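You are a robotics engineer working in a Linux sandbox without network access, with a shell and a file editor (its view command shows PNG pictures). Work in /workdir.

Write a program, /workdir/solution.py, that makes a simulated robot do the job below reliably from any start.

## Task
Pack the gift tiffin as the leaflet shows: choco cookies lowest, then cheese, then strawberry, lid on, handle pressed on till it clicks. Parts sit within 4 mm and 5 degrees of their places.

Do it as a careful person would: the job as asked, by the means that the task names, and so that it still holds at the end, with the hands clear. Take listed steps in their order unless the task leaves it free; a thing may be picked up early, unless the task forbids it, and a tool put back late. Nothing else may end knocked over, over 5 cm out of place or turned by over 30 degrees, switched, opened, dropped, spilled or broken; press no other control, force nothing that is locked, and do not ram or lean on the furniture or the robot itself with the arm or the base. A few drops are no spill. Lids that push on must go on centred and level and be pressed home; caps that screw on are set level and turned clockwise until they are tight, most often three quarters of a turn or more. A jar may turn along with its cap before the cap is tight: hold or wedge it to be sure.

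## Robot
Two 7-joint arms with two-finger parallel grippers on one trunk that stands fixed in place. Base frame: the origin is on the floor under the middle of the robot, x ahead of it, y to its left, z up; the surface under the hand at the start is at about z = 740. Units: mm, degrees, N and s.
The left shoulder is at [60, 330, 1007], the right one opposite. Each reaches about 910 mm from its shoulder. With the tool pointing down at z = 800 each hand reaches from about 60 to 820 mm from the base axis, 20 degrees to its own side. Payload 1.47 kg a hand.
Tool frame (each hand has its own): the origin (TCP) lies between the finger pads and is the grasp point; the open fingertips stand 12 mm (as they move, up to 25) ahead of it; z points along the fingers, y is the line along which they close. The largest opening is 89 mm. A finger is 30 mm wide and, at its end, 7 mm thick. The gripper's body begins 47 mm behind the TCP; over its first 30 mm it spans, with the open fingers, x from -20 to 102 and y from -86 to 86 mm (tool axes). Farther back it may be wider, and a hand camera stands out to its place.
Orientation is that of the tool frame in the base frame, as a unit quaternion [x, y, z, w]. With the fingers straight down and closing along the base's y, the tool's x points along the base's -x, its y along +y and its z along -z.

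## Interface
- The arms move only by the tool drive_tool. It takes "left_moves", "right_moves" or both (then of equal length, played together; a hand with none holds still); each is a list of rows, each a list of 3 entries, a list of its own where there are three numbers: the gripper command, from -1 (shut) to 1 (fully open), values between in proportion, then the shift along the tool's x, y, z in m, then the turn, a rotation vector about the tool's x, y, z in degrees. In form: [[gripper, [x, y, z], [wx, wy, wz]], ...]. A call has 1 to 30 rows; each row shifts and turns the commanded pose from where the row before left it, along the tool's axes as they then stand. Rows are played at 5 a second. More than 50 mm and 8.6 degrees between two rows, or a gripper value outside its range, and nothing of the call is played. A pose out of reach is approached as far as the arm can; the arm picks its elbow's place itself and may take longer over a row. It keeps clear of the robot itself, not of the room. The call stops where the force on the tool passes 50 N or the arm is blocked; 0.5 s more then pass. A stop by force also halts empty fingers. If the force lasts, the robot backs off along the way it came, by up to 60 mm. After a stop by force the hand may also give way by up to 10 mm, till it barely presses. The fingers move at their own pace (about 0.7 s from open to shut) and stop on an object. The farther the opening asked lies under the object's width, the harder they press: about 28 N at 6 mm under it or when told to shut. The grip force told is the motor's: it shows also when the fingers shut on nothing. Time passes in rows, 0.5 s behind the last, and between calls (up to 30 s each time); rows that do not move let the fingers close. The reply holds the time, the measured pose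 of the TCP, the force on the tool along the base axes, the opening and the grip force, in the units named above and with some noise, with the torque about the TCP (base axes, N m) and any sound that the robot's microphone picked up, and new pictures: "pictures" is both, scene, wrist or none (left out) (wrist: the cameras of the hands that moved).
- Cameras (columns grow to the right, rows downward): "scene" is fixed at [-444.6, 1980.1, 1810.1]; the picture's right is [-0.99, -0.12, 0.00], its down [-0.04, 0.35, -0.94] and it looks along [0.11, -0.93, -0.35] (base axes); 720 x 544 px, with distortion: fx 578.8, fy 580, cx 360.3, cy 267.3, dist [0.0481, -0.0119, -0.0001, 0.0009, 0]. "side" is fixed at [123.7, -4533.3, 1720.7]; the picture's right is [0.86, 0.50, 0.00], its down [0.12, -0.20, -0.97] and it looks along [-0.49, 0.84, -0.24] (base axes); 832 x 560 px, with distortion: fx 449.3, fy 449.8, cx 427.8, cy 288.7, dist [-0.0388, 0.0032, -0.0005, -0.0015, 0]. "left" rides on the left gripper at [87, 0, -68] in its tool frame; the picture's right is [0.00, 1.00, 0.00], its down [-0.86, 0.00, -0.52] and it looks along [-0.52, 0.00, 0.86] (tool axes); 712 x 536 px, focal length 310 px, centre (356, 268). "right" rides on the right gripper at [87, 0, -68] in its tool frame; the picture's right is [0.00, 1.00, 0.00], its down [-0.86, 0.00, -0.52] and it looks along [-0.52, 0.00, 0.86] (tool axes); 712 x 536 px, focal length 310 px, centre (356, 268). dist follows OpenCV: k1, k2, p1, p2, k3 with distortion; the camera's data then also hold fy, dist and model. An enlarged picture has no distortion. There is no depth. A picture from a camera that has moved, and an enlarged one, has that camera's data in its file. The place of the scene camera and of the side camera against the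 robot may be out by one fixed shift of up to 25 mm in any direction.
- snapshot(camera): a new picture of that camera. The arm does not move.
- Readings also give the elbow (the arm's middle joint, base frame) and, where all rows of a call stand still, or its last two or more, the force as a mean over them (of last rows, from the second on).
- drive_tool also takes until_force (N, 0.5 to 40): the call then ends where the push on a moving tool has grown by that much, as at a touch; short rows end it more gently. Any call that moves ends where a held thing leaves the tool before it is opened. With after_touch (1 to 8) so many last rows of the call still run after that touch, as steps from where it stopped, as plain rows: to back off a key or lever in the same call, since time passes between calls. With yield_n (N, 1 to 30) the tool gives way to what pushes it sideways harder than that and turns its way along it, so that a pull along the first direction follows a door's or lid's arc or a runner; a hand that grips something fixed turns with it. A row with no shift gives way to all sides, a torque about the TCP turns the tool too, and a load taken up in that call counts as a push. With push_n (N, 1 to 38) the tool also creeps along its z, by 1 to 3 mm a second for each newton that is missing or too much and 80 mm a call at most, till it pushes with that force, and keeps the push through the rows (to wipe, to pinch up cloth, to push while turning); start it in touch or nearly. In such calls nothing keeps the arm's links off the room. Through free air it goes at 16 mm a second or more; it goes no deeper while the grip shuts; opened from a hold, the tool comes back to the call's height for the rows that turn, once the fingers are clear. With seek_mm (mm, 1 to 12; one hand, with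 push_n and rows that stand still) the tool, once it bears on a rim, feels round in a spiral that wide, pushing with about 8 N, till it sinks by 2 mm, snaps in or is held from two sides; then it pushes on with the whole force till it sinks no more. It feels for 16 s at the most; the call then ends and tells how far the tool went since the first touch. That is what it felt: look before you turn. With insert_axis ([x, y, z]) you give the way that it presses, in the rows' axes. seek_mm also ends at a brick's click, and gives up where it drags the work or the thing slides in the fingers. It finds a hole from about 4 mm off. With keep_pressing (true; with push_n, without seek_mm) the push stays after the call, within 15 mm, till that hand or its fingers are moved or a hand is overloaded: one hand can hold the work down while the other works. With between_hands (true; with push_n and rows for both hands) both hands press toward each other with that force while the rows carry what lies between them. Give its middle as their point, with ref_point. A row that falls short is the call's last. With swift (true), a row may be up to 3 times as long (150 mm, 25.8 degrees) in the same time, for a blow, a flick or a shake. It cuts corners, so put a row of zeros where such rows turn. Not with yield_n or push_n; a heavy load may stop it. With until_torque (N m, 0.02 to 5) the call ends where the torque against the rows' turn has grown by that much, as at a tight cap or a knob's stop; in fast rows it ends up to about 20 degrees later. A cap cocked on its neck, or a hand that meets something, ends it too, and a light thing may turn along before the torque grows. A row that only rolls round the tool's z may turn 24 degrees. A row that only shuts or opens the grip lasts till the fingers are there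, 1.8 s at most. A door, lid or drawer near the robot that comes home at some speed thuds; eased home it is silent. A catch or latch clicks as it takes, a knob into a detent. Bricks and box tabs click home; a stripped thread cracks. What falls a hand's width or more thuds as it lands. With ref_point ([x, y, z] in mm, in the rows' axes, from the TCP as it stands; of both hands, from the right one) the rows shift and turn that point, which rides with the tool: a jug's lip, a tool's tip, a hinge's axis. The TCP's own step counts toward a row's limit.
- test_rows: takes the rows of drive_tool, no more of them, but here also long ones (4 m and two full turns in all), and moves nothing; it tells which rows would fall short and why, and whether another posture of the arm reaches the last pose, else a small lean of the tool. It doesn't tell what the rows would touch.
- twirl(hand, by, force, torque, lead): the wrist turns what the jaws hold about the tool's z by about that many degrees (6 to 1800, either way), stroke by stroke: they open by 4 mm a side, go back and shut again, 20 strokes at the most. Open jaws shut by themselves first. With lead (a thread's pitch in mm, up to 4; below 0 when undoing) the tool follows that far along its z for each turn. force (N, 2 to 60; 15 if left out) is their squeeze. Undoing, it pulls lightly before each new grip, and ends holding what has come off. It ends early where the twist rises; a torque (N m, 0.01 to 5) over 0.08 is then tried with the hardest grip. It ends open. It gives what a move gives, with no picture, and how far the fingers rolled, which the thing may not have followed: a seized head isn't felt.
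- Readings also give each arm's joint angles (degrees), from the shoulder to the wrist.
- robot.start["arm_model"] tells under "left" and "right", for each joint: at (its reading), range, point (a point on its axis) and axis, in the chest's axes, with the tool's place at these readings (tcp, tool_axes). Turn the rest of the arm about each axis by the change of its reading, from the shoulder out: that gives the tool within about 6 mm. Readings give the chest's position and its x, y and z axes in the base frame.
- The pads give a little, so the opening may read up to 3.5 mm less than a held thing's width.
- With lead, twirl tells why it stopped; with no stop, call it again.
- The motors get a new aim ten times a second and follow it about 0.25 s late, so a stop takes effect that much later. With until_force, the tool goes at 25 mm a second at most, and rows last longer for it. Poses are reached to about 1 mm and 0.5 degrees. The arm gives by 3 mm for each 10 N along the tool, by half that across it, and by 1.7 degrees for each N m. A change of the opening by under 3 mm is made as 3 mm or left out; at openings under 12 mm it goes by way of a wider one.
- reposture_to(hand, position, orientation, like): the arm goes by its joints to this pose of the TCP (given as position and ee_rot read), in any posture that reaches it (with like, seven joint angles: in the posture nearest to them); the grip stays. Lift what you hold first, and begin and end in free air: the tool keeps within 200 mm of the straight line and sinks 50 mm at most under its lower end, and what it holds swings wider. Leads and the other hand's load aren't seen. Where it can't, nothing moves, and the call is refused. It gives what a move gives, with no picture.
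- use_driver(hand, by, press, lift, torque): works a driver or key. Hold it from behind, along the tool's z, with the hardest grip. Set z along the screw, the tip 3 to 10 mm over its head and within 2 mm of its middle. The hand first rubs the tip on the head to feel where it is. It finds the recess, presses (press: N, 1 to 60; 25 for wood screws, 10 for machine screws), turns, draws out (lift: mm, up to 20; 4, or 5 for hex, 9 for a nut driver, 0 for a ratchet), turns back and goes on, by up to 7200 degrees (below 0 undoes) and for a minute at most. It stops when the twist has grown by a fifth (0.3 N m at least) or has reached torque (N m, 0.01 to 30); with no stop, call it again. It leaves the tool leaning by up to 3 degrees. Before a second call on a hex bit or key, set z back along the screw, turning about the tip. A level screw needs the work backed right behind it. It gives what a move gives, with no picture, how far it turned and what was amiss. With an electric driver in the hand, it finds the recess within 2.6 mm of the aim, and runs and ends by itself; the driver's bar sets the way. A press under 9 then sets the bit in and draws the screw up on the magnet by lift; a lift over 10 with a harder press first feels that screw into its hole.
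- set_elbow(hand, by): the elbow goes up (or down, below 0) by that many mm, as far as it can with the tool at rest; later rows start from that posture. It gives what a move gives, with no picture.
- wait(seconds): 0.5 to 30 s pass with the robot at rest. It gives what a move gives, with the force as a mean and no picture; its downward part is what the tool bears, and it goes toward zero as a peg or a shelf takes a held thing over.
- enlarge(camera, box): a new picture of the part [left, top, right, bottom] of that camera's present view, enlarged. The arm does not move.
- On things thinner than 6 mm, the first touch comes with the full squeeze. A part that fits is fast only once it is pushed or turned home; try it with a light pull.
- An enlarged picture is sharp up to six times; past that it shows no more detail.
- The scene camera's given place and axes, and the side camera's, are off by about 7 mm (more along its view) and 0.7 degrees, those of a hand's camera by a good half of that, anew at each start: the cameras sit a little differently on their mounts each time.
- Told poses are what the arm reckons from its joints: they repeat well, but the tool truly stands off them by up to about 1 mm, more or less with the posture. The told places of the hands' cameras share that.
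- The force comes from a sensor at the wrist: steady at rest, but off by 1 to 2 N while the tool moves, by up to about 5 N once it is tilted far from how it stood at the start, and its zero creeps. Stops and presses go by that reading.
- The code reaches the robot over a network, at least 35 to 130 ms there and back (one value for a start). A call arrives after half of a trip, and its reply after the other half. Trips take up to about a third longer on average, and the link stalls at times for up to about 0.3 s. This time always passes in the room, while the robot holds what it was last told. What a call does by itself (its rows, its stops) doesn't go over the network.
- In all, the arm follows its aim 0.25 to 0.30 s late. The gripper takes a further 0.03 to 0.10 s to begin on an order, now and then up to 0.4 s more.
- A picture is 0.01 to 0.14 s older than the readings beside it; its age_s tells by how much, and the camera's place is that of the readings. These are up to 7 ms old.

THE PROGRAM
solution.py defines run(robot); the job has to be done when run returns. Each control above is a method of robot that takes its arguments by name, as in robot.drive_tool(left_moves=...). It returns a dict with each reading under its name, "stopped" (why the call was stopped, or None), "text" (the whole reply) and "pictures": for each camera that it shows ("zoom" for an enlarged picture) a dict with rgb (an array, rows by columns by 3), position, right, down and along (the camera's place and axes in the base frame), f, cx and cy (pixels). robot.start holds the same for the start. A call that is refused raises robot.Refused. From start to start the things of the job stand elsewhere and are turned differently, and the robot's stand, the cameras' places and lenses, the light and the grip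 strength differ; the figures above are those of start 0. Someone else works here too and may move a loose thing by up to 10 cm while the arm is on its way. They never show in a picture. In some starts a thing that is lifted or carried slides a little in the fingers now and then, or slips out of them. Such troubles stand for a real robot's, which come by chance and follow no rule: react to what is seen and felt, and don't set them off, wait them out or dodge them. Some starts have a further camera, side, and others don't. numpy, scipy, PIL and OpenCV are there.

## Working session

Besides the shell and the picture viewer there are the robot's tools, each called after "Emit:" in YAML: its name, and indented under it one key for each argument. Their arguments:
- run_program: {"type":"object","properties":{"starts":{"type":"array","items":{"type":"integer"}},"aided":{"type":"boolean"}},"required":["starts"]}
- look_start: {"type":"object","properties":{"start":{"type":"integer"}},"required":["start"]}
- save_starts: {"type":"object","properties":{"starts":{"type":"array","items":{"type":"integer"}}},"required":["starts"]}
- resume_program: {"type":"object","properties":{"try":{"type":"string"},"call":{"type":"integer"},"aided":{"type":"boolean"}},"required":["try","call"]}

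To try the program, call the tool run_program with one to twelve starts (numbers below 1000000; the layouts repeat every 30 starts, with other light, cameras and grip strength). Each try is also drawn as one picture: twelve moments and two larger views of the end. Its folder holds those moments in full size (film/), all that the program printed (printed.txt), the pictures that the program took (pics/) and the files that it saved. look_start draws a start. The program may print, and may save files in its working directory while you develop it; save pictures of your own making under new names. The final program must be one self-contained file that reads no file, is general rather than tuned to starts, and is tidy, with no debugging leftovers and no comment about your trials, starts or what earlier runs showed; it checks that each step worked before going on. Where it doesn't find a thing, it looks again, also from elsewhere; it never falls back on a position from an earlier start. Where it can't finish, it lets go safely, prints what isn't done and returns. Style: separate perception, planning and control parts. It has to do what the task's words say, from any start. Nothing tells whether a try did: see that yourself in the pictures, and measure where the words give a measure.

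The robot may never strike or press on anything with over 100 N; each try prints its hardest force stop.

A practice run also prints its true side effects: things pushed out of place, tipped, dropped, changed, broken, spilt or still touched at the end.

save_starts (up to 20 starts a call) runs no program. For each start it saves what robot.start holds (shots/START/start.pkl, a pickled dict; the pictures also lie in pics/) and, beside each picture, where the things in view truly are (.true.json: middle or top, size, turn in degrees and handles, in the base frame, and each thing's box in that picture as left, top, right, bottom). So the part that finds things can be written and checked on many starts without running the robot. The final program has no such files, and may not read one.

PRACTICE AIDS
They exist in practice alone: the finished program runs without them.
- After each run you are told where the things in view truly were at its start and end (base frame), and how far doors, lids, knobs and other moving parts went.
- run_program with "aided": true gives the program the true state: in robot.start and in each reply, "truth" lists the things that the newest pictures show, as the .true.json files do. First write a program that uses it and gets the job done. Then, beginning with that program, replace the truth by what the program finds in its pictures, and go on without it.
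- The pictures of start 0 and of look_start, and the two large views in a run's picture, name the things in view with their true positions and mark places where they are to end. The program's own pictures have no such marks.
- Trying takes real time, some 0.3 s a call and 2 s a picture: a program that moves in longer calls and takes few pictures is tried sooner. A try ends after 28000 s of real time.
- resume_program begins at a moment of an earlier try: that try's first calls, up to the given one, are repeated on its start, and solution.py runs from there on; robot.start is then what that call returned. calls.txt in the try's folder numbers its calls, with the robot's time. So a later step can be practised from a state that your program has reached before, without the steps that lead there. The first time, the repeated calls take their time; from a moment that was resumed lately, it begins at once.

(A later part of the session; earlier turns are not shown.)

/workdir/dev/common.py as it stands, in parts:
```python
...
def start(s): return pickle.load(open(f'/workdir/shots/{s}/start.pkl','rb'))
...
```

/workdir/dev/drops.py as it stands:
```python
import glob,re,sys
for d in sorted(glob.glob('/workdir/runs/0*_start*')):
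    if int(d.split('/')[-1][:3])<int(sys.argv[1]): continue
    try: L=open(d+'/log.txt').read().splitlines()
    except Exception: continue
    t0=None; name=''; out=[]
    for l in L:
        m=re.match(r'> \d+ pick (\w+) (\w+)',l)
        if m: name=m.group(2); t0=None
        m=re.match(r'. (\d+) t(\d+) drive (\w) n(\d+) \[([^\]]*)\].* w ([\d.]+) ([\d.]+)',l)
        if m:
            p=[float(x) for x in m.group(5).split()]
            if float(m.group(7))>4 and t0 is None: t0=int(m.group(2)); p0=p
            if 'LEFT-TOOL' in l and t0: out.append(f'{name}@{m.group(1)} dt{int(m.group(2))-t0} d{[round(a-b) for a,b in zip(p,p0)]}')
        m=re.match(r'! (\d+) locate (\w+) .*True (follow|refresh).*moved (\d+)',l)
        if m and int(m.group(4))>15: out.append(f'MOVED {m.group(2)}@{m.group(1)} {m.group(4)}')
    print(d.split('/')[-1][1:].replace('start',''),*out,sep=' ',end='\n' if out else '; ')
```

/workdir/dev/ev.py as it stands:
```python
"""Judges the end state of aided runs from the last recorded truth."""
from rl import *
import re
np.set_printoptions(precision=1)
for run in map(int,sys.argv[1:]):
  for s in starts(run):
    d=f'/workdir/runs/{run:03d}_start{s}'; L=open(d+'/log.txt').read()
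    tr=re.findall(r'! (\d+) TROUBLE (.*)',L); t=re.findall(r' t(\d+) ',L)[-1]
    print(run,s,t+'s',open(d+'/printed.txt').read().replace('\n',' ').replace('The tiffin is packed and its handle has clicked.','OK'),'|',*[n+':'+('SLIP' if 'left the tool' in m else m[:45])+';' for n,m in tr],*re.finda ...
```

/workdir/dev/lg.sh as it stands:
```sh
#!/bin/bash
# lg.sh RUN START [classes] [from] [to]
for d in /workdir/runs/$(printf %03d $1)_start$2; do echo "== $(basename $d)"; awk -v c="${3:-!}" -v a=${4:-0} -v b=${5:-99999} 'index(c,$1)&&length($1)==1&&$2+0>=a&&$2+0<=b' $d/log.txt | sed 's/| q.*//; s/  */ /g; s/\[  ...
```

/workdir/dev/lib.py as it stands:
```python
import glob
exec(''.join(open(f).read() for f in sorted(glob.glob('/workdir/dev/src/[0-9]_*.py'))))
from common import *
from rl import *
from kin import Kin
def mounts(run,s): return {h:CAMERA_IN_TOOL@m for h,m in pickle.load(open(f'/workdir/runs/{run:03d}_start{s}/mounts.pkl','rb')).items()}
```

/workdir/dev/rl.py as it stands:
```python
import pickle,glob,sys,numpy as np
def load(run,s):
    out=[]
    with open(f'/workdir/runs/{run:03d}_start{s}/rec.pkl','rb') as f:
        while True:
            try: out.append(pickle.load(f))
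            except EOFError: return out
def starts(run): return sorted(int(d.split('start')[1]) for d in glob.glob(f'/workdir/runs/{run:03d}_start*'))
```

```bash
cd /workdir/dev; python ev.py 20 | cut -c1-250; python drops.py 20; awk '$2>=42&&$2<=56' /workdir/runs/020_start51/log.txt | tr -s ' ' | cut -c1-190; ./lg.sh 20 45 '!>+' 163 176 | cut -c1-150;  ./lg.sh 20 78 '!' | cut -c1-150
```

```text
20 45 425s Not packed: lid, handle. Stopped as no hand could get at the lid. cpu 45  | 167:the lid had moved; 173:no hand could get at the lid; 178:no hand could get at the lid; 183:no hand could get at the lid; 188:no hand could get at the lid; 193:
20 51 165s Not packed: choco cookies, tin, cheese cookies, tin, strawberry cookies, lid, handle. Stopped as an arm fell short of its goal. cpu 24  | 47:the choco cookies had moved; 63:an arm fell short of its goal; 65:an arm fell short of its goal; 6
20 54 548s OK cpu 38  | 123:SLIP;
20 55 517s OK cpu 42  | 28:SLIP;
20 75 648s OK cpu 54  | 24:the tin had moved; 87:SLIP; lay_down
20 76 536s OK cpu 38  | 215:SLIP;
20 77 506s OK cpu 33  |
20 78 530s OK cpu 40  | 23:the tin had moved; 233:the handle stopped 15 mm above the seat;
20 79 492s OK cpu 32  |
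20 80 510s OK cpu 40  | 23:the tin had moved;
20 81 568s OK cpu 35  | lay_down push_home handle
20 82 497s OK cpu 34  |
20_45 MOVED lid@167 91
20_51 MOVED choco@47 65
20_54 tin@123 dt5 d[-19, -163, 70]
20_55 tin@28 dt4 d[-1, -19, 70]
20_75 MOVED tin@24 90 tin@87 dt6 d[-20, -85, 70]
20_76 handle@215 dt28 d[-208, -96, 324]
20_77; 20_78 MOVED tin@23 72
20_79; 20_80 MOVED tin@23 91
20_81; 20_82; + 42 fit follow frame 0.96 0.89 vis 1.00 hue 0.00 moved [-0.1 0.2 -0. ] ERR [-0. 0.1 -0.5] yaw 0.0 tilt 0.0/0
+ 42 fit measure_rods None 0.96 0.96 vis 1.00 hue 0.01 moved [-0.1 -0. 0. ] ERR [-0.2 0.1 -0.5] yaw -0.1 tilt 0.0/0
> 42 pick left choco cookies
. 43 t93 drive l n12 [606.4 -41.5 984.9] e [ 0.3 0.6 -0.1] 0.4 F [0.2 0. 0.4] w 88.7 0.1 | q [ 25 43 19 54 -13 85 -30] el 1187
+ 44 fit follow choco 0.80 0.82 vis 0.78 hue 0.03 moved [-0.4 0. -0. ] ERR [-0.2 -0.6 -0. ] yaw 0.0 tilt 0.0/0
. 45 t94 drive l n5 [605.6 -41.9 984.5] e [-0.1 0.1 -0.5] 0.2 F [0. 0. 0.1] w 88.7 0.0 | q [ 24 44 20 53 -14 85 -40] el 1185
. 46 t102 drive l n21 [638.8 -64.5 813.4] e [ 0. 0.1 -0.2] 0.2 F [ 0. -0.1 0.2] w 69.8 0.1 | q [ 26 60 18 53 -16 69 -39] el 1111
+ 47 fit follow choco 0.05 0.05 vis 0.62 hue 0.24 moved [-0.6 1.5 -0. ] ERR [-43.8 51. -0. ] yaw 0.0 tilt 0.0/0
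! 47 locate choco cookies True follow [ 681.2 -113.4 740. ] moved 65 ERR [-0.8 0.6 -0. ] yaw 0.0 tilt 0.0/0
! 47 TROUBLE the choco cookies had moved
> 47 recover choco cookies
+ 48 t104 wait l n0 [638.7 -64.6 813.4] e [-0.1 -0. -0.2] 0.2 F [0. 0. 0.3] w 69.8 0.0 | q [ 26 60 18 53 -16 69 -39] el 1111
. 49 t108 drive l n20 [605.2 -41.1 984.9] e [-0.5 0.9 -0.1] 0.2 F [0.2 0.3 0.3] w 69.8 0.1 | q [ 24 43 20 54 -13 85 -40] el 1187
! 49 hunt choco cookies
. 50 t113 drive l n20 [ 379. 560.3 1099.9] e [-1. 0.3 -0.1] 0.2 F [ 0.2 -0.1 0. ] w 69.8 0.0 | q [-22 -17 -11 112 -3 84 2] el 1302
. 51 t117 drive r n19 [ 642.2 -192. 1046.5] e [-0.7 0.4 -0.7] 0.4 F [-1.1 0.5 0.3] w 88.7 0.1 | q [114 -19 -94 112 -33 39 22] el 1282
. 53 t119 drive r n5 [ 645.5 -59.5 1045.7] e [-0. 0.4 -1.5] 0.3 F [-1.2 0.7 -0.2] w 88.7 0.0 | q [ 145 -27 -109 100 -41 43 26] el 1260
! 54 locate choco cookies True hunt [ 682.5 -114. 740. ] moved 1 ERR [ 0.5 0. -0. ] yaw 0.0 tilt 0.0/0
> 54 pick right choco cookies
. 55 t124 drive r n20 [ 681.7 -113.9 983.5] e [-0.8 0.1 -1.5] 0.2 F [0. 0.2 0.4] w 88.7 0.0 | q [ 170 -60 -106 52 -57 98 -130] el 1143
+ 56 fit follow choco 0.83 0.75 vis 0.67 hue 0.05 moved [-0.8 0.1 -0. ] ERR [-0.3 0.1 -0. ] yaw 0.0 tilt 0.0/0
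== 020_start45
+ 163 fit follow frame 0.86 0.80 vis 1.00 hue 0.01 moved [-0.8 0.2 -0.] ERR [-2.7 0.6 0.5] yaw -0.4 tilt 0.0/0
+ 163 fit measure_rods None 0.94 0.94 vis 1.00 hue 0.15 moved [0.8 -0.2 -0.] ERR [-1.9 0.4 0.5] yaw -0.2 tilt 0.0/0
> 163 pick left lid
+ 165 fit follow lid 0.90 0.98 vis 1.00 hue 0.05 moved [1. 0.6 -0.] ERR [-1.1 -0.3 0.5] yaw 0.0 tilt 0.0/0
+ 167 fit follow lid 0.03 0.05 vis 0.98 hue 0.92 moved [2.5 -0.4 -0.] ERR [-89.5 9.3 -0.5] yaw 0.0 tilt 0.0/0
! 167 locate lid True follow [731.1 40.5 740.] moved 91 ERR [-1.9 -0.5 -0.5] yaw 0.0 tilt 0.0/0
! 167 TROUBLE the lid had moved
> 167 recover lid
+ 168 t370 wait l n0 [641.1 50.8 827.9] e [0.2 0.1 0.4] 0.1 F [0.3 0.3 -0.1] w 43.9 0.0 
! 169 hunt lid
! 173 locate lid True hunt [731.4 40.1 736.] moved 4 ERR [-1.7 -0.8 -4.5] yaw 0.0 tilt 0.6/0
! 173 TROUBLE no hand could get at the lid
> 173 recover lid
+ 174 t381 wait l n0 [693.7 123.2 1047.4] e [0. 0.3 0.1] 0.2 F [0. 0.1 -0.1] w 43.9 0.1 
! 174 hunt lid
== 020_start78
! 23 locate tin True follow [448.1 374.6 740.] moved 72 ERR [-1.9 -0.4 0.5] yaw -0.0 tilt 0.0/0
! 23 TROUBLE the tin had moved
! 25 hunt tin
! 29 locate tin True hunt [448.8 373.4 740.] moved 1 ERR [-1.2 -1.6 0.5] yaw -0.6 tilt 0.0/0
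! 86 held enamel tin 0.86 0.86 vis 0.62 hue 0.03 slid [0.5 0. 2.8] [0. 0.1 0.6] ERR [-0.5 -0.9 -0.] yaw 0.3 tilt 0.6/1
! 233 TROUBLE the handle stopped 15 mm above the seat
! 251 t513 drive l n3 [494.9 226.4 958.4] e [1.3 -0.8 6.5] 0.3 F [0. 1.4 11.] w 17.6 27.9 heard: snap 
```

```bash
cd /workdir/dev; awk '$2>=57&&$2<=69' /workdir/runs/020_start51/log.txt | tr -s ' ' | cut -c1-190; ./lg.sh 20 78 '!>+.' 222 252 | cut -c1-150; cat kin.py; cat tk.py | head -40; python -c "
from common import *
m=start(0)['arm_model']
for h in m: 
    if h in ('left','right'): print(h,[j['range'] for j in m[h]['joints']])"
```

```text
. 57 t132 drive r n20 [ 682. -113.8 813. ] e [ 0.3 0.1 -0.6] 0.2 F [0.1 0.3 0.5] w 70.1 0.0 | q [ 163 -69 -111 70 -63 79 -124] el 1094
+ 58 fit follow choco 0.84 0.92 vis 0.62 hue 0.04 moved [ 0.2 0.2 -0. ] ERR [-0.1 0.4 -0. ] yaw 0.0 tilt 0.0/0
. 59 t136 drive r n18 [ 682.2 -112.9 767.7] e [ 0.3 0.7 -0.9] 0.2 F [0.1 0.4 0.4] w 70.1 0.0 | q [ 163 -73 -114 71 -65 75 -123] el 1074
. 60 t138 drive r n4 [ 682.2 -112.9 768. ] e [ 0.3 0.7 -0.6] 0.2 F [0.2 0.4 0.6] w 53.6 7.6 | q [ 163 -73 -114 71 -65 75 -123] el 1074
. 61 t140 drive r n8 [ 682. -113.2 837.6] e [ 0.1 0.4 -1. ] 0.2 F [ 0. 0.2 -0.1] w 53.6 7.3 | q [ 163 -68 -110 69 -62 81 -124] el 1102
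+ 62 held choco 0.95 0.96 vis 0.40 hue 0.02 slid [-0.5 0. 0.2] [-0. 0. -0.] ERR [ 0.3 -0.4 -0.8] yaw 0.0 tilt 0.0/0
! 62 lay_down left
. 63 t145 drive r n30 [508.4 80.4 952. ] e [ 88.1 -100. 113.3] 0.3 F [0.4 0.5 0. ] w 53.6 7.1 | q [175 -64 -90 77 -65 95 24] el 1133
! 63 TROUBLE an arm fell short of its goal
> 63 recover choco cookies
+ 64 t146 wait l n0 [ 379. 560.2 1099.8] e [-0.7 0.1 -0.2] 0.1 F [ 0.1 -0.2 -0.1] w 69.8 0.1 | q [-22 -17 -11 112 -3 84 2] el 1302
! 64 lay_down left
. 65 t147 drive r n11 [502.9 84.8 952.9] e [ 82.6 -95.6 114.2] 0.9 F [ 0. 0.4 -0.3] w 53.6 7.4 | q [175 -66 -87 79 -67 96 26] el 1127
! 65 TROUBLE an arm fell short of its goal
> 65 recover choco cookies
+ 66 t148 wait l n0 [ 379. 560.3 1099.8] e [-0.7 0.2 -0.2] 0.1 F [0. 0.1 0. ] w 69.8 0.1 | q [-22 -17 -11 112 -3 84 2] el 1302
! 66 lay_down left
. 67 t149 drive r n11 [497.9 88.6 951.7] e [ 77.6 -91.8 113. ] 0.9 F [0. 0.7 0.2] w 53.6 7.0 | q [175 -61 -94 80 -61 91 25] el 1148
! 67 TROUBLE an arm fell short of its goal
> 67 recover choco cookies
+ 68 t150 wait l n0 [ 379. 560.3 1099.8] e [-0.7 0.2 -0.2] 0.1 F [ 0.1 0. -0.2] w 69.8 0.0 | q [-22 -17 -11 112 -3 84 2] el 1302
! 68 lay_down left
. 69 t151 drive r n12 [496.5 89.2 952.9] e [ 76.2 -91.2 114.2] 0.9 F [0.1 0.4 0. ] w 53.6 7.3 | q [175 -62 -92 80 -63 93 26] el 1142
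! 69 TROUBLE an arm fell short of its goal
> 69 recover choco cookies
== 020_start78
. 222 t463 drive r n8 [443.1 -159.6 1099.9] e [-0.1 0. 0.4] 0.3 F [-0.6 -0.1 -0.5] w 29.7 0.2 
. 223 t466 drive r n15 [399.6 -540.1 1079.7] e [-0.4 -0.1 -0.3] 0.4 F [-0.4 -0.5 -1.] w 29.7 0.1 
. 224 t469 drive l n9 [439.6 -89.4 1030.6] e [-0.4 0.6 0.6] 0.3 F [-0.8 -0.1 -0.2] w 17.6 27.5 
> 224 seat
. 225 t472 drive l n14 [494. 226.6 995.9] e [-0.3 0.5 0.6] 0.1 F [-0.8 -0.2 -0.5] w 17.6 28.1 
. 226 t473 drive l n3 [494. 226.6 988.5] e [-0.3 0.5 0.2] 0.1 F [-0.5 -0.1 0.1] w 17.6 27.6 
. 227 t476 drive r n12 [451.3 -128.3 1079.9] e [-0.6 -0.1 -0.1] 0.3 F [-0.3 -0.9 -1.2] w 29.7 0.1 
+ 228 fit measure_rods None 0.76 0.76 vis 1.00 hue 0.41 moved [-1.1 -0.1 0.] ERR [0.7 -3.4 0.5] yaw -1.3 tilt 0.0/0
+ 228 fit measure_rods None 0.96 0.96 vis 1.00 hue 0.41 moved [-0.4 0. 0.] ERR [-0. -3.2 0.5] yaw 0.1 tilt 0.0/0
+ 228 fit measure_rods None 0.96 0.96 vis 1.00 hue 0.41 moved [1.1 -0.1 -0.] ERR [-0. -3.3 0.5] yaw 0.1 tilt 0.0/0
+ 228 fit measure_rods None 0.74 0.74 vis 1.00 hue 0.44 moved [1.3 0.3 -0.] ERR [-1.4 -2.9 0.5] yaw 2.6 tilt 0.0/0
+ 228 fit measure_rods None 0.53 0.53 vis 1.00 hue 0.51 moved [-0.8 0.1 0.] ERR [-4.9 -3.1 0.5] yaw 0.2 tilt 0.0/0
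+ 229 held carrying 0.82 0.82 vis 0.51 hue 0.67 slid [1.4 0. -1.9] [-2.6 0.4 0.] ERR [-0.7 0.9 0.6] yaw 0.0 tilt 2.5/5
+ 229 fit line_up frame 0.92 0.86 vis 0.79 hue 0.06 moved [0.3 0.5 0.] ERR [-0.9 -2.7 0.5] yaw 0.1 tilt 0.0/0
. 230 t478 drive l n3 [493.2 224.8 985.6] e [-0.2 -0.2 0.2] 0.2 F [-0.6 0. -0.5] w 17.6 27.8 
. 231 t480 drive l n6 [493.3 225.7 978.9] e [-0.1 0.7 0.3] 0.2 F [-0.9 -0.2 -0.2] w 17.6 28.1 
. 232 t482 drive l n5 [492.7 224.6 973.7] e [-0.8 0.3 0.1] 0.2 F [-0.4 -0.2 0.2] w 17.6 28.5 
+ 233 t484 drive l n25 [493.2 224.5 972.5] e [-1.1 -0.2 20.9] 0.2 F [-1.1 -0.1 1.] w 17.6 28.0 TOUCH 
! 233 TROUBLE the handle stopped 15 mm above the seat
> 233 recover handle
+ 234 t485 wait l n0 [493.2 224.4 972.5] e [0. -0.1 0.] 0.0 F [-0.7 -0.1 0.6] w 17.6 27.6 
. 235 t487 drive l n5 [492.8 224.3 993.4] e [-0.4 -0.2 -0.2] 0.0 F [-0.9 -0.2 -0.7] w 17.6 28.6 
> 235 seat
. 236 t490 drive r n13 [400.1 -540.2 1079.2] e [0.1 -0.2 -0.8] 0.1 F [-0.1 -0.6 -1.2] w 29.7 0.0 
. 237 t492 drive l n6 [494.3 167.3 1056.7] e [0. 0.1 -0.2] 0.4 F [-0.4 -0.3 -0.3] w 17.6 28.5 
+ 238 fit follow frame 0.96 0.73 vis 0.83 hue 0.04 moved [-0.1 0.2 0.] ERR [-1.2 -3. 0.5] yaw -0.7 tilt 0.0/0
+ 238 fit measure_rods None 0.91 0.91 vis 1.00 hue 0.07 moved [0.4 0.5 -0.] ERR [-0.8 -2.5 0.5] yaw -1.1 tilt 0.0/0
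. 239 t494 drive l n6 [494.2 225.4 993.5] e [0.6 -0.5 0.1] 0.3 F [-0.1 0.3 -0.2] w 17.6 27.9 
. 240 t495 drive l n3 [494.1 226.2 986.2] e [0.5 0.3 -0.2] 0.3 F [-0.1 -0.1 -0.4] w 17.6 28.2 
. 241 t498 drive r n12 [452. -127.5 1080.4] e [-0.1 0. 0.4] 0.2 F [-0.5 -0.7 -1.2] w 29.7 0.1 
+ 242 fit measure_rods None 0.78 0.78 vis 1.00 hue 0.39 moved [-1.4 0. 0.] ERR [0.8 -2.5 0.5] yaw -1.5 tilt 0.0/0
+ 242 fit measure_rods None 0.98 0.98 vis 1.00 hue 0.41 moved [-0.7 0.2 0.] ERR [0. -2.3 0.5] yaw -0.0 tilt 0.0/0
+ 242 fit measure_rods None 0.98 0.98 vis 1.00 hue 0.41 moved [0.8 0.1 -0.] ERR [0. -2.4 0.5] yaw -0.0 tilt 0.0/0
+ 242 fit measure_rods None 0.73 0.73 vis 1.00 hue 0.42 moved [-0.5 -0.6 0.] ERR [-2.8 -3.1 0.5] yaw -4.1 tilt 0.0/0
+ 242 fit measure_rods None 0.58 0.58 vis 1.00 hue 0.45 moved [-0.4 -0. 0.] ERR [-4.2 -2.5 0.5] yaw -1.4 tilt 0.0/0
+ 243 held carrying 0.83 0.83 vis 0.51 hue 0.67 slid [-0.4 0. 0.2] [-1.6 -0. 0.] ERR [-0.8 -0.1 1.1] yaw -0.4 tilt 1.3/2
+ 243 fit line_up frame 0.92 0.79 vis 0.79 hue 0.07 moved [0. 0. 0.] ERR [-0.8 -2.5 0.5] yaw 0.2 tilt 0.0/0
. 244 t500 drive l n3 [494.2 226. 983.8] e [-0. 0.3 0.5] 0.2 F [-0.4 -0.4 -0.3] w 17.6 28.1 
. 245 t502 drive l n5 [494.2 226.1 978.7] e [-0. 0.4 -0.1] 0.2 F [-0.7 0. -0.4] w 17.6 28.1 
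. 246 t503 drive l n5 [494.2 226. 973.9] e [-0. 0.6 0.1] 0.2 F [-0.2 0.3 0.1] w 17.6 28.1 
+ 247 t508 drive l n25 [494.7 225.6 959.9] e [0.5 0.5 8.1] 0.1 F [-0.3 1.4 1.3] w 17.6 27.6 TOUCH 
. 248 t509 drive l n3 [494.6 225.7 959.7] e [0. -0.5 1.8] 0.2 F [0.6 1.5 3.3] w 17.6 27.5 
. 249 t510 drive l n3 [495.1 225.9 959.5] e [0.3 -0.9 3.6] 0.3 F [-1.2 0.5 6.9] w 17.6 28.3 
. 250 t512 drive l n3 [495.1 226. 959.] e [0.8 -1. 5.1] 0.2 F [-1.9 0.7 10.6] w 17.6 27.8 
! 251 t513 drive l n3 [494.9 226.4 958.4] e [1.3 -0.8 6.5] 0.3 F [0. 1.4 11.] w 17.6 27.9 heard: snap 
. 252 t514 drive l n5 [494.5 226.3 958.5] e [-0.4 -0.1 0.1] 0.1 F [2. 0.7 0.1] w 17.6 27.5 
import numpy as np
from scipy.spatial.transform import Rotation as Rot
def skew(a): return np.array([[0,-a[2],a[1]],[a[2],0,-a[0]],[-a[1],a[0],0.0]])
class Kin:
    def __init__(s, start, hand):
        m=start['arm_model'][hand]; C=np.array(start['chest axes']).T; o=np.array(start['chest position'])
        s.q0=np.radians(m['at']); s.lo,s.hi=np.radians(m['range']).T
        s.pt=np.array(m['point'])@C.T+o; a=np.array(m['axis'])@C.T; s.ax=a/np.linalg.norm(a,axis=1)[:,None]
        s.tcp=C@m['tcp']+o; s.R0=Rot.from_matrix(C@np.array(m['tool_axes']).T).as_matrix()
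        s.K=[skew(a) for a in s.ax]; s.K2=[k@k for k in s.K]
    def fk(s,q):
        R=np.eye(3); t=np.zeros(3); P=np.zeros((7,3)); A=np.zeros((7,3))
        for i,d in enumerate(q-s.q0):
            P[i]=R@s.pt[i]+t; A[i]=R@s.ax[i]
            R=R@(np.eye(3)+np.sin(d)*s.K[i]+(1-np.cos(d))*s.K2[i]); t=P[i]-R@s.pt[i]
        return R@s.tcp+t,R@s.R0,P,A
    def ik(s,p,R,q,n=60,lift=0.0):
        q=q.copy()
        for it in range(n):
            pp,RR,P,A=s.fk(q)
            e=np.r_[(p-pp)/300,Rot.from_matrix(R@RR.T).as_rotvec()]
            J=np.vstack([np.cross(A,pp-P).T/300,A.T])
            Jp=J.T@np.linalg.inv(J@J.T+1e-4*np.eye(6))
            dq=Jp@e
            if lift and it<n-10:
                g=np.zeros(7); g[:3]=np.cross(A[:3],P[3]-P[:3])[:,2]/300
                dq+=lift*(g-Jp@(J@g))
            elif np.abs(e).max()<1e-4: break
            q=np.clip(q+dq*min(1,0.3/max(1e-9,np.abs(dq).max())),s.lo,s.hi)
        return q,np.abs(e).max()
from lib import *
S=start(0); K={h:Kin(S,h) for h in HANDS}
def go(h,poses):
    k=K[h]; q=k.q0.copy(); p,R,_,_=k.fk(q); cur=np.eye(4); cur[:3,:3]=R; cur[:3,3]=p
    roll=np.degrees(q[6])*(1 if h=='left' else -1)
    for g in poses:
        tr,roll=track(h,cur,g,roll,30); worst=0
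        for t in tr: q,e=k.ik(t[:3,3],t[:3,:3],q); worst=max(worst,e)
        cur=g
    q2,e2=k.ik(g[:3,3],g[:3,:3],q,lift=.3)
    return np.degrees(q).round(),round(worst,3),k.fk(q)[2][3].round(),np.degrees(q2).round()Traceback (most recent call last):
  File "<string>", line 5, in <module>
    if h in ('left','right'): print(h,[j['range'] for j in m[h]['joints']])
                                                           ~~~~^^^^^^^^^^
KeyError: 'joints'
```

```bash
cd /workdir/dev; wc -l src/*.py; cat src/1_geometry.py src/2_shapes.py
```

```text
   85 src/1_geometry.py
  183 src/2_shapes.py
  493 src/3_perception.py
  316 src/4_planning.py
  127 src/5_control.py
  434 src/6_job.py
 1638 total
"""Packs the gift tiffin: three tins with their cookies on the frame, then the lid and the handle.

Units are mm, degrees and N. A pose is a 4 x 4 matrix, in the base frame unless said otherwise.
Sections: geometry, part shapes, perception, planning, control, the job.
"""
import itertools
from contextlib import suppress
from copy import copy
from dataclasses import dataclass, field, replace

import cv2
import numpy as np
from scipy import ndimage
from scipy.optimize import least_squares
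from scipy.spatial.distance import cdist
from scipy.spatial.transform import Rotation


class Trouble(Exception):
    """A step did not work out."""


# ======================================================================================
# Geometry
# ======================================================================================

X, Y, Z = np.eye(3)


def unit(vectors):
    return vectors / (np.linalg.norm(vectors, axis=-1, keepdims=True) + 1e-9)


def wrap(angle):
    return (angle + 180) % 360 - 180


def heading(vector):
    return np.degrees(np.arctan2(vector[1], vector[0]))


def rotation(turn):
    return Rotation.from_rotvec(turn, degrees=True).as_matrix()


def turn_of(pose):
    return Rotation.from_matrix(pose[:3, :3]).as_rotvec(degrees=True)


def turn_between(a, b):
    """The shortest turn that takes direction a to direction b."""
    axis = np.cross(a, b)
    return unit(axis) * np.degrees(np.arctan2(np.linalg.norm(axis), a @ b))


def make_pose(place=(0, 0, 0), turn=(0, 0, 0)):
    pose = np.eye(4)
    pose[:3, :3], pose[:3, 3] = rotation(turn), place
    return pose


def shift(x=0.0, y=0.0, z=0.0):
    return make_pose((x, y, z))


def spin(turn):
    return make_pose(turn=turn)


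def inverse(pose):
    return np.linalg.inv(pose)


def transform(pose, points):
    return points @ pose[:3, :3].T + pose[:3, 3]


def distance(a, b):
    return np.linalg.norm(a[:3, 3] - b[:3, 3])


def tilt_of(pose):
    return np.degrees(np.arccos(np.clip(pose[2, 2], -1, 1)))


# ======================================================================================
# Shapes of the parts and of the hand
# ======================================================================================
# An outline is an array with one row for each edge point. Its columns are:
PLACE = slice(0, 3)
TANGENT = slice(3, 6)
OUTWARD = slice(6, 9)     # of a square edge, to tell whether it is hidden; else zeros
BAR = slice(9, 10)        # the radius of the round bar whose side the edge is; else zero
COLOUR = slice(10, 13)    # the change across it: brightness, red over green, green over blue
ANY_COLOUR = (0, 0, 0)

TABLE, TABLE_HUE = 740.0, (0.21, 0.32)
FRAME_PLATE, ROD_TOP, ROD_OFFSET = 4.0, 161.0, 57.0
TIN_HEIGHT, TIN_PITCH, TIN_FLOOR, TIN_WALL, EAR_TOP = 45.0, 42.0, 7.5, 43.5, 40.0
COOKIE_HEIGHT, COOKIE_TOP, COOKIE_WIDTH = 24.5, 27.5, 53.5
LID_PLUG, LID_HEIGHT = 6.0, 33.0
HANDLE_LEG, GRIP_RADIUS, SOCKET_DEPTH = 58.0, 9.0, 14.0


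def edge_rows(points, tangents, colour=ANY_COLOUR, bar=0.0, outward=(0, 0, 0)):
    rows = np.zeros((len(points), 13))
    rows[:, PLACE], rows[:, TANGENT], rows[:, BAR] = points, tangents, bar
    rows[:, OUTWARD], rows[:, COLOUR] = unit(np.array(outward)), unit(np.array(colour))
    if bar:
        rows = np.repeat(rows, 2, axis=0)
        rows[::2, TANGENT] *= -1
    return rows


def arc(radius, centre, span=(0, 360), axes=(X, Y), outward=(0, 0), step=3, **style):
    """A circle or a part of one; outward is given along its radius and along its axis."""
    count = max(8, int(np.radians(span[1] - span[0]) * radius / step))
    angles = np.radians(span[0] + (np.arange(count)[:, None] + 0.5) / count * (span[1] - span[0]))
    radial, axis = np.cos(angles) * axes[0] + np.sin(angles) * axes[1], np.cross(*axes)
    return edge_rows(centre + radius * radial, np.cross(axis, radial),
                     outward=outward[0] * radial + outward[1] * axis, **style)


def lines(corners, step=3, **style):
    rows = []
    for a, b in itertools.pairwise(np.array(corners, float)):
        count = max(2, int(np.linalg.norm(b - a) / step))
        points = a + (np.arange(count)[:, None] + 0.5) / count * (b - a)
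        rows.append(edge_rows(points, unit(b - a), **style))
    return np.vstack(rows)


def block(centre, size):
    corners = np.array(list(itertools.product((-0.5, 0.5), repeat=3)))
    return np.vstack([lines([centre + a * size, centre + b * size], outward=a + b)
                      for a, b in itertools.combinations(corners, 2) if np.abs(a - b).sum() == 1])


def placed(pose, outline):
    turned = (outline[:, :9].reshape(-1, 3, 3) @ pose[:3, :3].T).reshape(-1, 9)
    turned[:, PLACE] += pose[:3, 3]
    return np.c_[turned, outline[:, 9:]]


def colourless(outline):
    """The outline as it shows before any background."""
    return np.c_[outline[:, :COLOUR.start], 0 * outline[:, COLOUR]]


def both_ends(*outlines):
    one = np.vstack(outlines)
    return np.vstack([one, placed(spin(180 * Z), one)])


def tab(end, half, z):
    return lines([(50.5, -half, z), (end, -half, z), (end, half, z), (50.5, half, z)], step=2)


@dataclass(eq=False)
class Shape:
    """A part is spotted by its main outline and its hue; the details tell how it is turned.

    core is a cylinder (axis, radius, from, to) that hides the edges behind it; bulk holds
    further points that only count for the room the part takes.
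    """
    main: np.ndarray
    hue: tuple
    details: np.ndarray = field(default_factory=lambda: np.zeros((0, 13)))
    main_yaws: range = range(1)
    detail_yaws: range = range(1)
    core: tuple = (Z, 0, 0, 0)
    bulk: np.ndarray = field(default_factory=lambda: np.zeros((0, 13)))

    def __post_init__(self):
        self.outline = np.vstack([self.main, self.details])
        self.points = np.vstack([self.outline, self.bulk])[:, PLACE]
        self.middle = self.main[:, PLACE].mean(axis=0)

    def hidden_from(self, eye):
        axis, radius, low, high = self.core
        points = self.outline[:, None, PLACE]
        samples = points + np.arange(0, 125, 5)[:, None] * unit(eye - points)
        along = samples @ axis
        near_axis = (samples ** 2).sum(axis=2) - along ** 2 < radius ** 2
        inside = near_axis & (low < along) & (along < high)
        return inside.any(axis=1) & ~inside[:, 0]


def cookie_shape(colour, hue):
    """The far half of the top cookie's edge and the near half of the paper cup's rim."""
    return Shape(arc(25, COOKIE_HEIGHT * Z, outward=(-1, -0.75), step=2, colour=colour), hue,
                 arc(26.1, 14 * Z, outward=(1, -0.7), step=2, colour=(0.9, -0.3, -0.2)),
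                 bulk=arc(26, 0 * Z))


def tin_level(number):
    return FRAME_PLATE + number * TIN_PITCH


def rods(above, count=14):
    ends = [(ROD_OFFSET, 0, above + 3), (ROD_OFFSET, 0, ROD_TOP - 5)]
    return both_ends(lines(ends, (ROD_TOP - 8 - above) / count, bar=2.5))


def stack_shape(number, top, hue):
    """The frame with tins on it up to the one with this number, whose top is given."""
    level = tin_level(number)
    return Shape(placed(shift(z=level), top), hue,
                 np.vstack([placed(shift(z=level), EARS), rods(level + EAR_TOP)]),
                 detail_yaws=range(0, 180, 9), core=(Z, 43, 0, level + TIN_HEIGHT - 4))


EARS = both_ends(tab(68, 9, EAR_TOP), arc(5.3, (ROD_OFFSET, 0, EAR_TOP), step=2))
TIN = Shape(arc(44.9, (TIN_HEIGHT - 2.4) * Z, colour=(0.94, 0.12, 0.32), bar=1.6), (0.1, 0.26),
            EARS, detail_yaws=range(0, 180, 9), core=(Z, 43, 0, TIN_HEIGHT - 4), bulk=arc(45, 0 * Z))
LID = Shape(arc(47, (LID_PLUG + 1.5) * Z, colour=(0.05, 1, -0.15)), (-0.7, 0.49),
            arc(9.9, (LID_HEIGHT - 2.3) * Z, outward=(-1, -0.75), step=1.5, colour=(0.3, -0.7, 0.6)),
            bulk=arc(41, 0 * Z))
FRAME = Shape(arc(49.8, FRAME_PLATE * Z, colour=(-0.15, 0.6, 0.75)), (0.0, 0.06),
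              np.vstack([both_ends(tab(66.8, 9.9, FRAME_PLATE)), rods(12, 20)]),
              detail_yaws=range(0, 180, 6))
STACKS = [stack_shape(number, TIN.main, TIN.hue) for number in range(3)]
LIDDED_STACK = stack_shape(2, placed(shift(z=TIN_HEIGHT - LID_PLUG), LID.main), LID.hue)
COOKIES = {'choco': cookie_shape((0.9, -0.4, 0.05), (0.43, 0.3)),
           'cheese': cookie_shape((-0.25, -0.15, -0.96), (0.42, 1.45)),
           'strawberry': cookie_shape((-0.45, -0.77, 0.44), (0.79, 0.03))}
HANDLE = Shape(lines([(-30, 0, 0), (30, 0, 0)], colour=(0.3, -0.6, -0.7), bar=GRIP_RADIUS),
               (0.66, 0.81),
               both_ends(arc(7, 34.3 * X, axes=(Y, Z), outward=(1, 1)),
                         arc(19, (38, 0, -19), (0, 90), (X, Z), bar=2.1),
                         lines([(ROD_OFFSET, 0, -19), (ROD_OFFSET, 0, -35)], bar=2.1),
                         block((ROD_OFFSET, 0, 10.5 - HANDLE_LEG), (12.4, 12.4, 20.6))),
               range(0, 180, 10), range(0, 360, 180), (X, GRIP_RADIUS, -33, 33))
LYING, STANDING = make_pose(GRIP_RADIUS * Z, 90 * X), shift(z=HANDLE_LEG)    # the handle on a table
REST = Shape(lines([(-75, -30, 12), (75, -30, 12), (75, 30, 12), (-75, 30, 12), (-75, -30, 12)],
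                   colour=(-0.85, 0, -0.5)), (0.29, 0.57), main_yaws=range(0, 180, 5),
             bulk=both_ends(arc(3, (ROD_OFFSET, 0, 25)),
                            *(lines([(-75, y, 12), (75, y, 12)], 6) for y in range(3, 30, 6))))
RODS = both_ends(lines([(ROD_OFFSET, 0, 0), (ROD_OFFSET, 0, ROD_TOP + 2)], 4))[:, PLACE]

CAMERA_IN_TOOL = make_pose((86.82, 0, -67.6), -31.144 * Y) @ spin(90 * Z)
FULL_OPENING = 89.0


def fingertip(opening):
    """How far the fingertips stand ahead of the TCP."""
    return np.interp(opening, (0, 20, 54, 70, 89), (24.5, 25, 21.5, 18, 11.5))


def finger_boxes(opening):
    """Both fingers as boxes (lowest corner, highest corner) in the tool frame."""
    gap, tip = opening / 2, fingertip(opening)
    one = np.array([[(-16, gap, tip - 40), (16, gap + 7, tip)],
                    [(-9, gap, tip - 50), (9, gap + 14, tip - 10)],
                    [(-16, gap, tip - 60), (16, gap + 16, tip - 40)],
                    [(-16, gap, tip - 68), (16, gap + 28, tip - 50)],
                    [(-20, gap, tip - 80), (20, max(gap + 42, 62), tip - 60)]])
    return np.vstack([one, np.sort(one * (1, -1, 1), axis=1)])


PAD_EDGES = Shape(np.vstack([lines(line, 1) for y in (-44.35, 44.35) for line in (
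    [(-10, y, 10.7), (10, y, 10.7)], [(-14.1, y, 6), (-14.1, y, -22)])]), (0, 0))
PALM_BOX = np.array([(-20, -60, -50), (24, 60, -47)])
BODY_BOXES = np.array([[(-28, -52, -100), (28, 52, -47)], [(-40, -52, -400), (40, 52, -100)],
                       [(-58, -16, -125), (0, 16, -85)], [(0, -6, -135), (90, 6, -90)],
                       [(74, -14, -102), (114, 14, -66)]])
```

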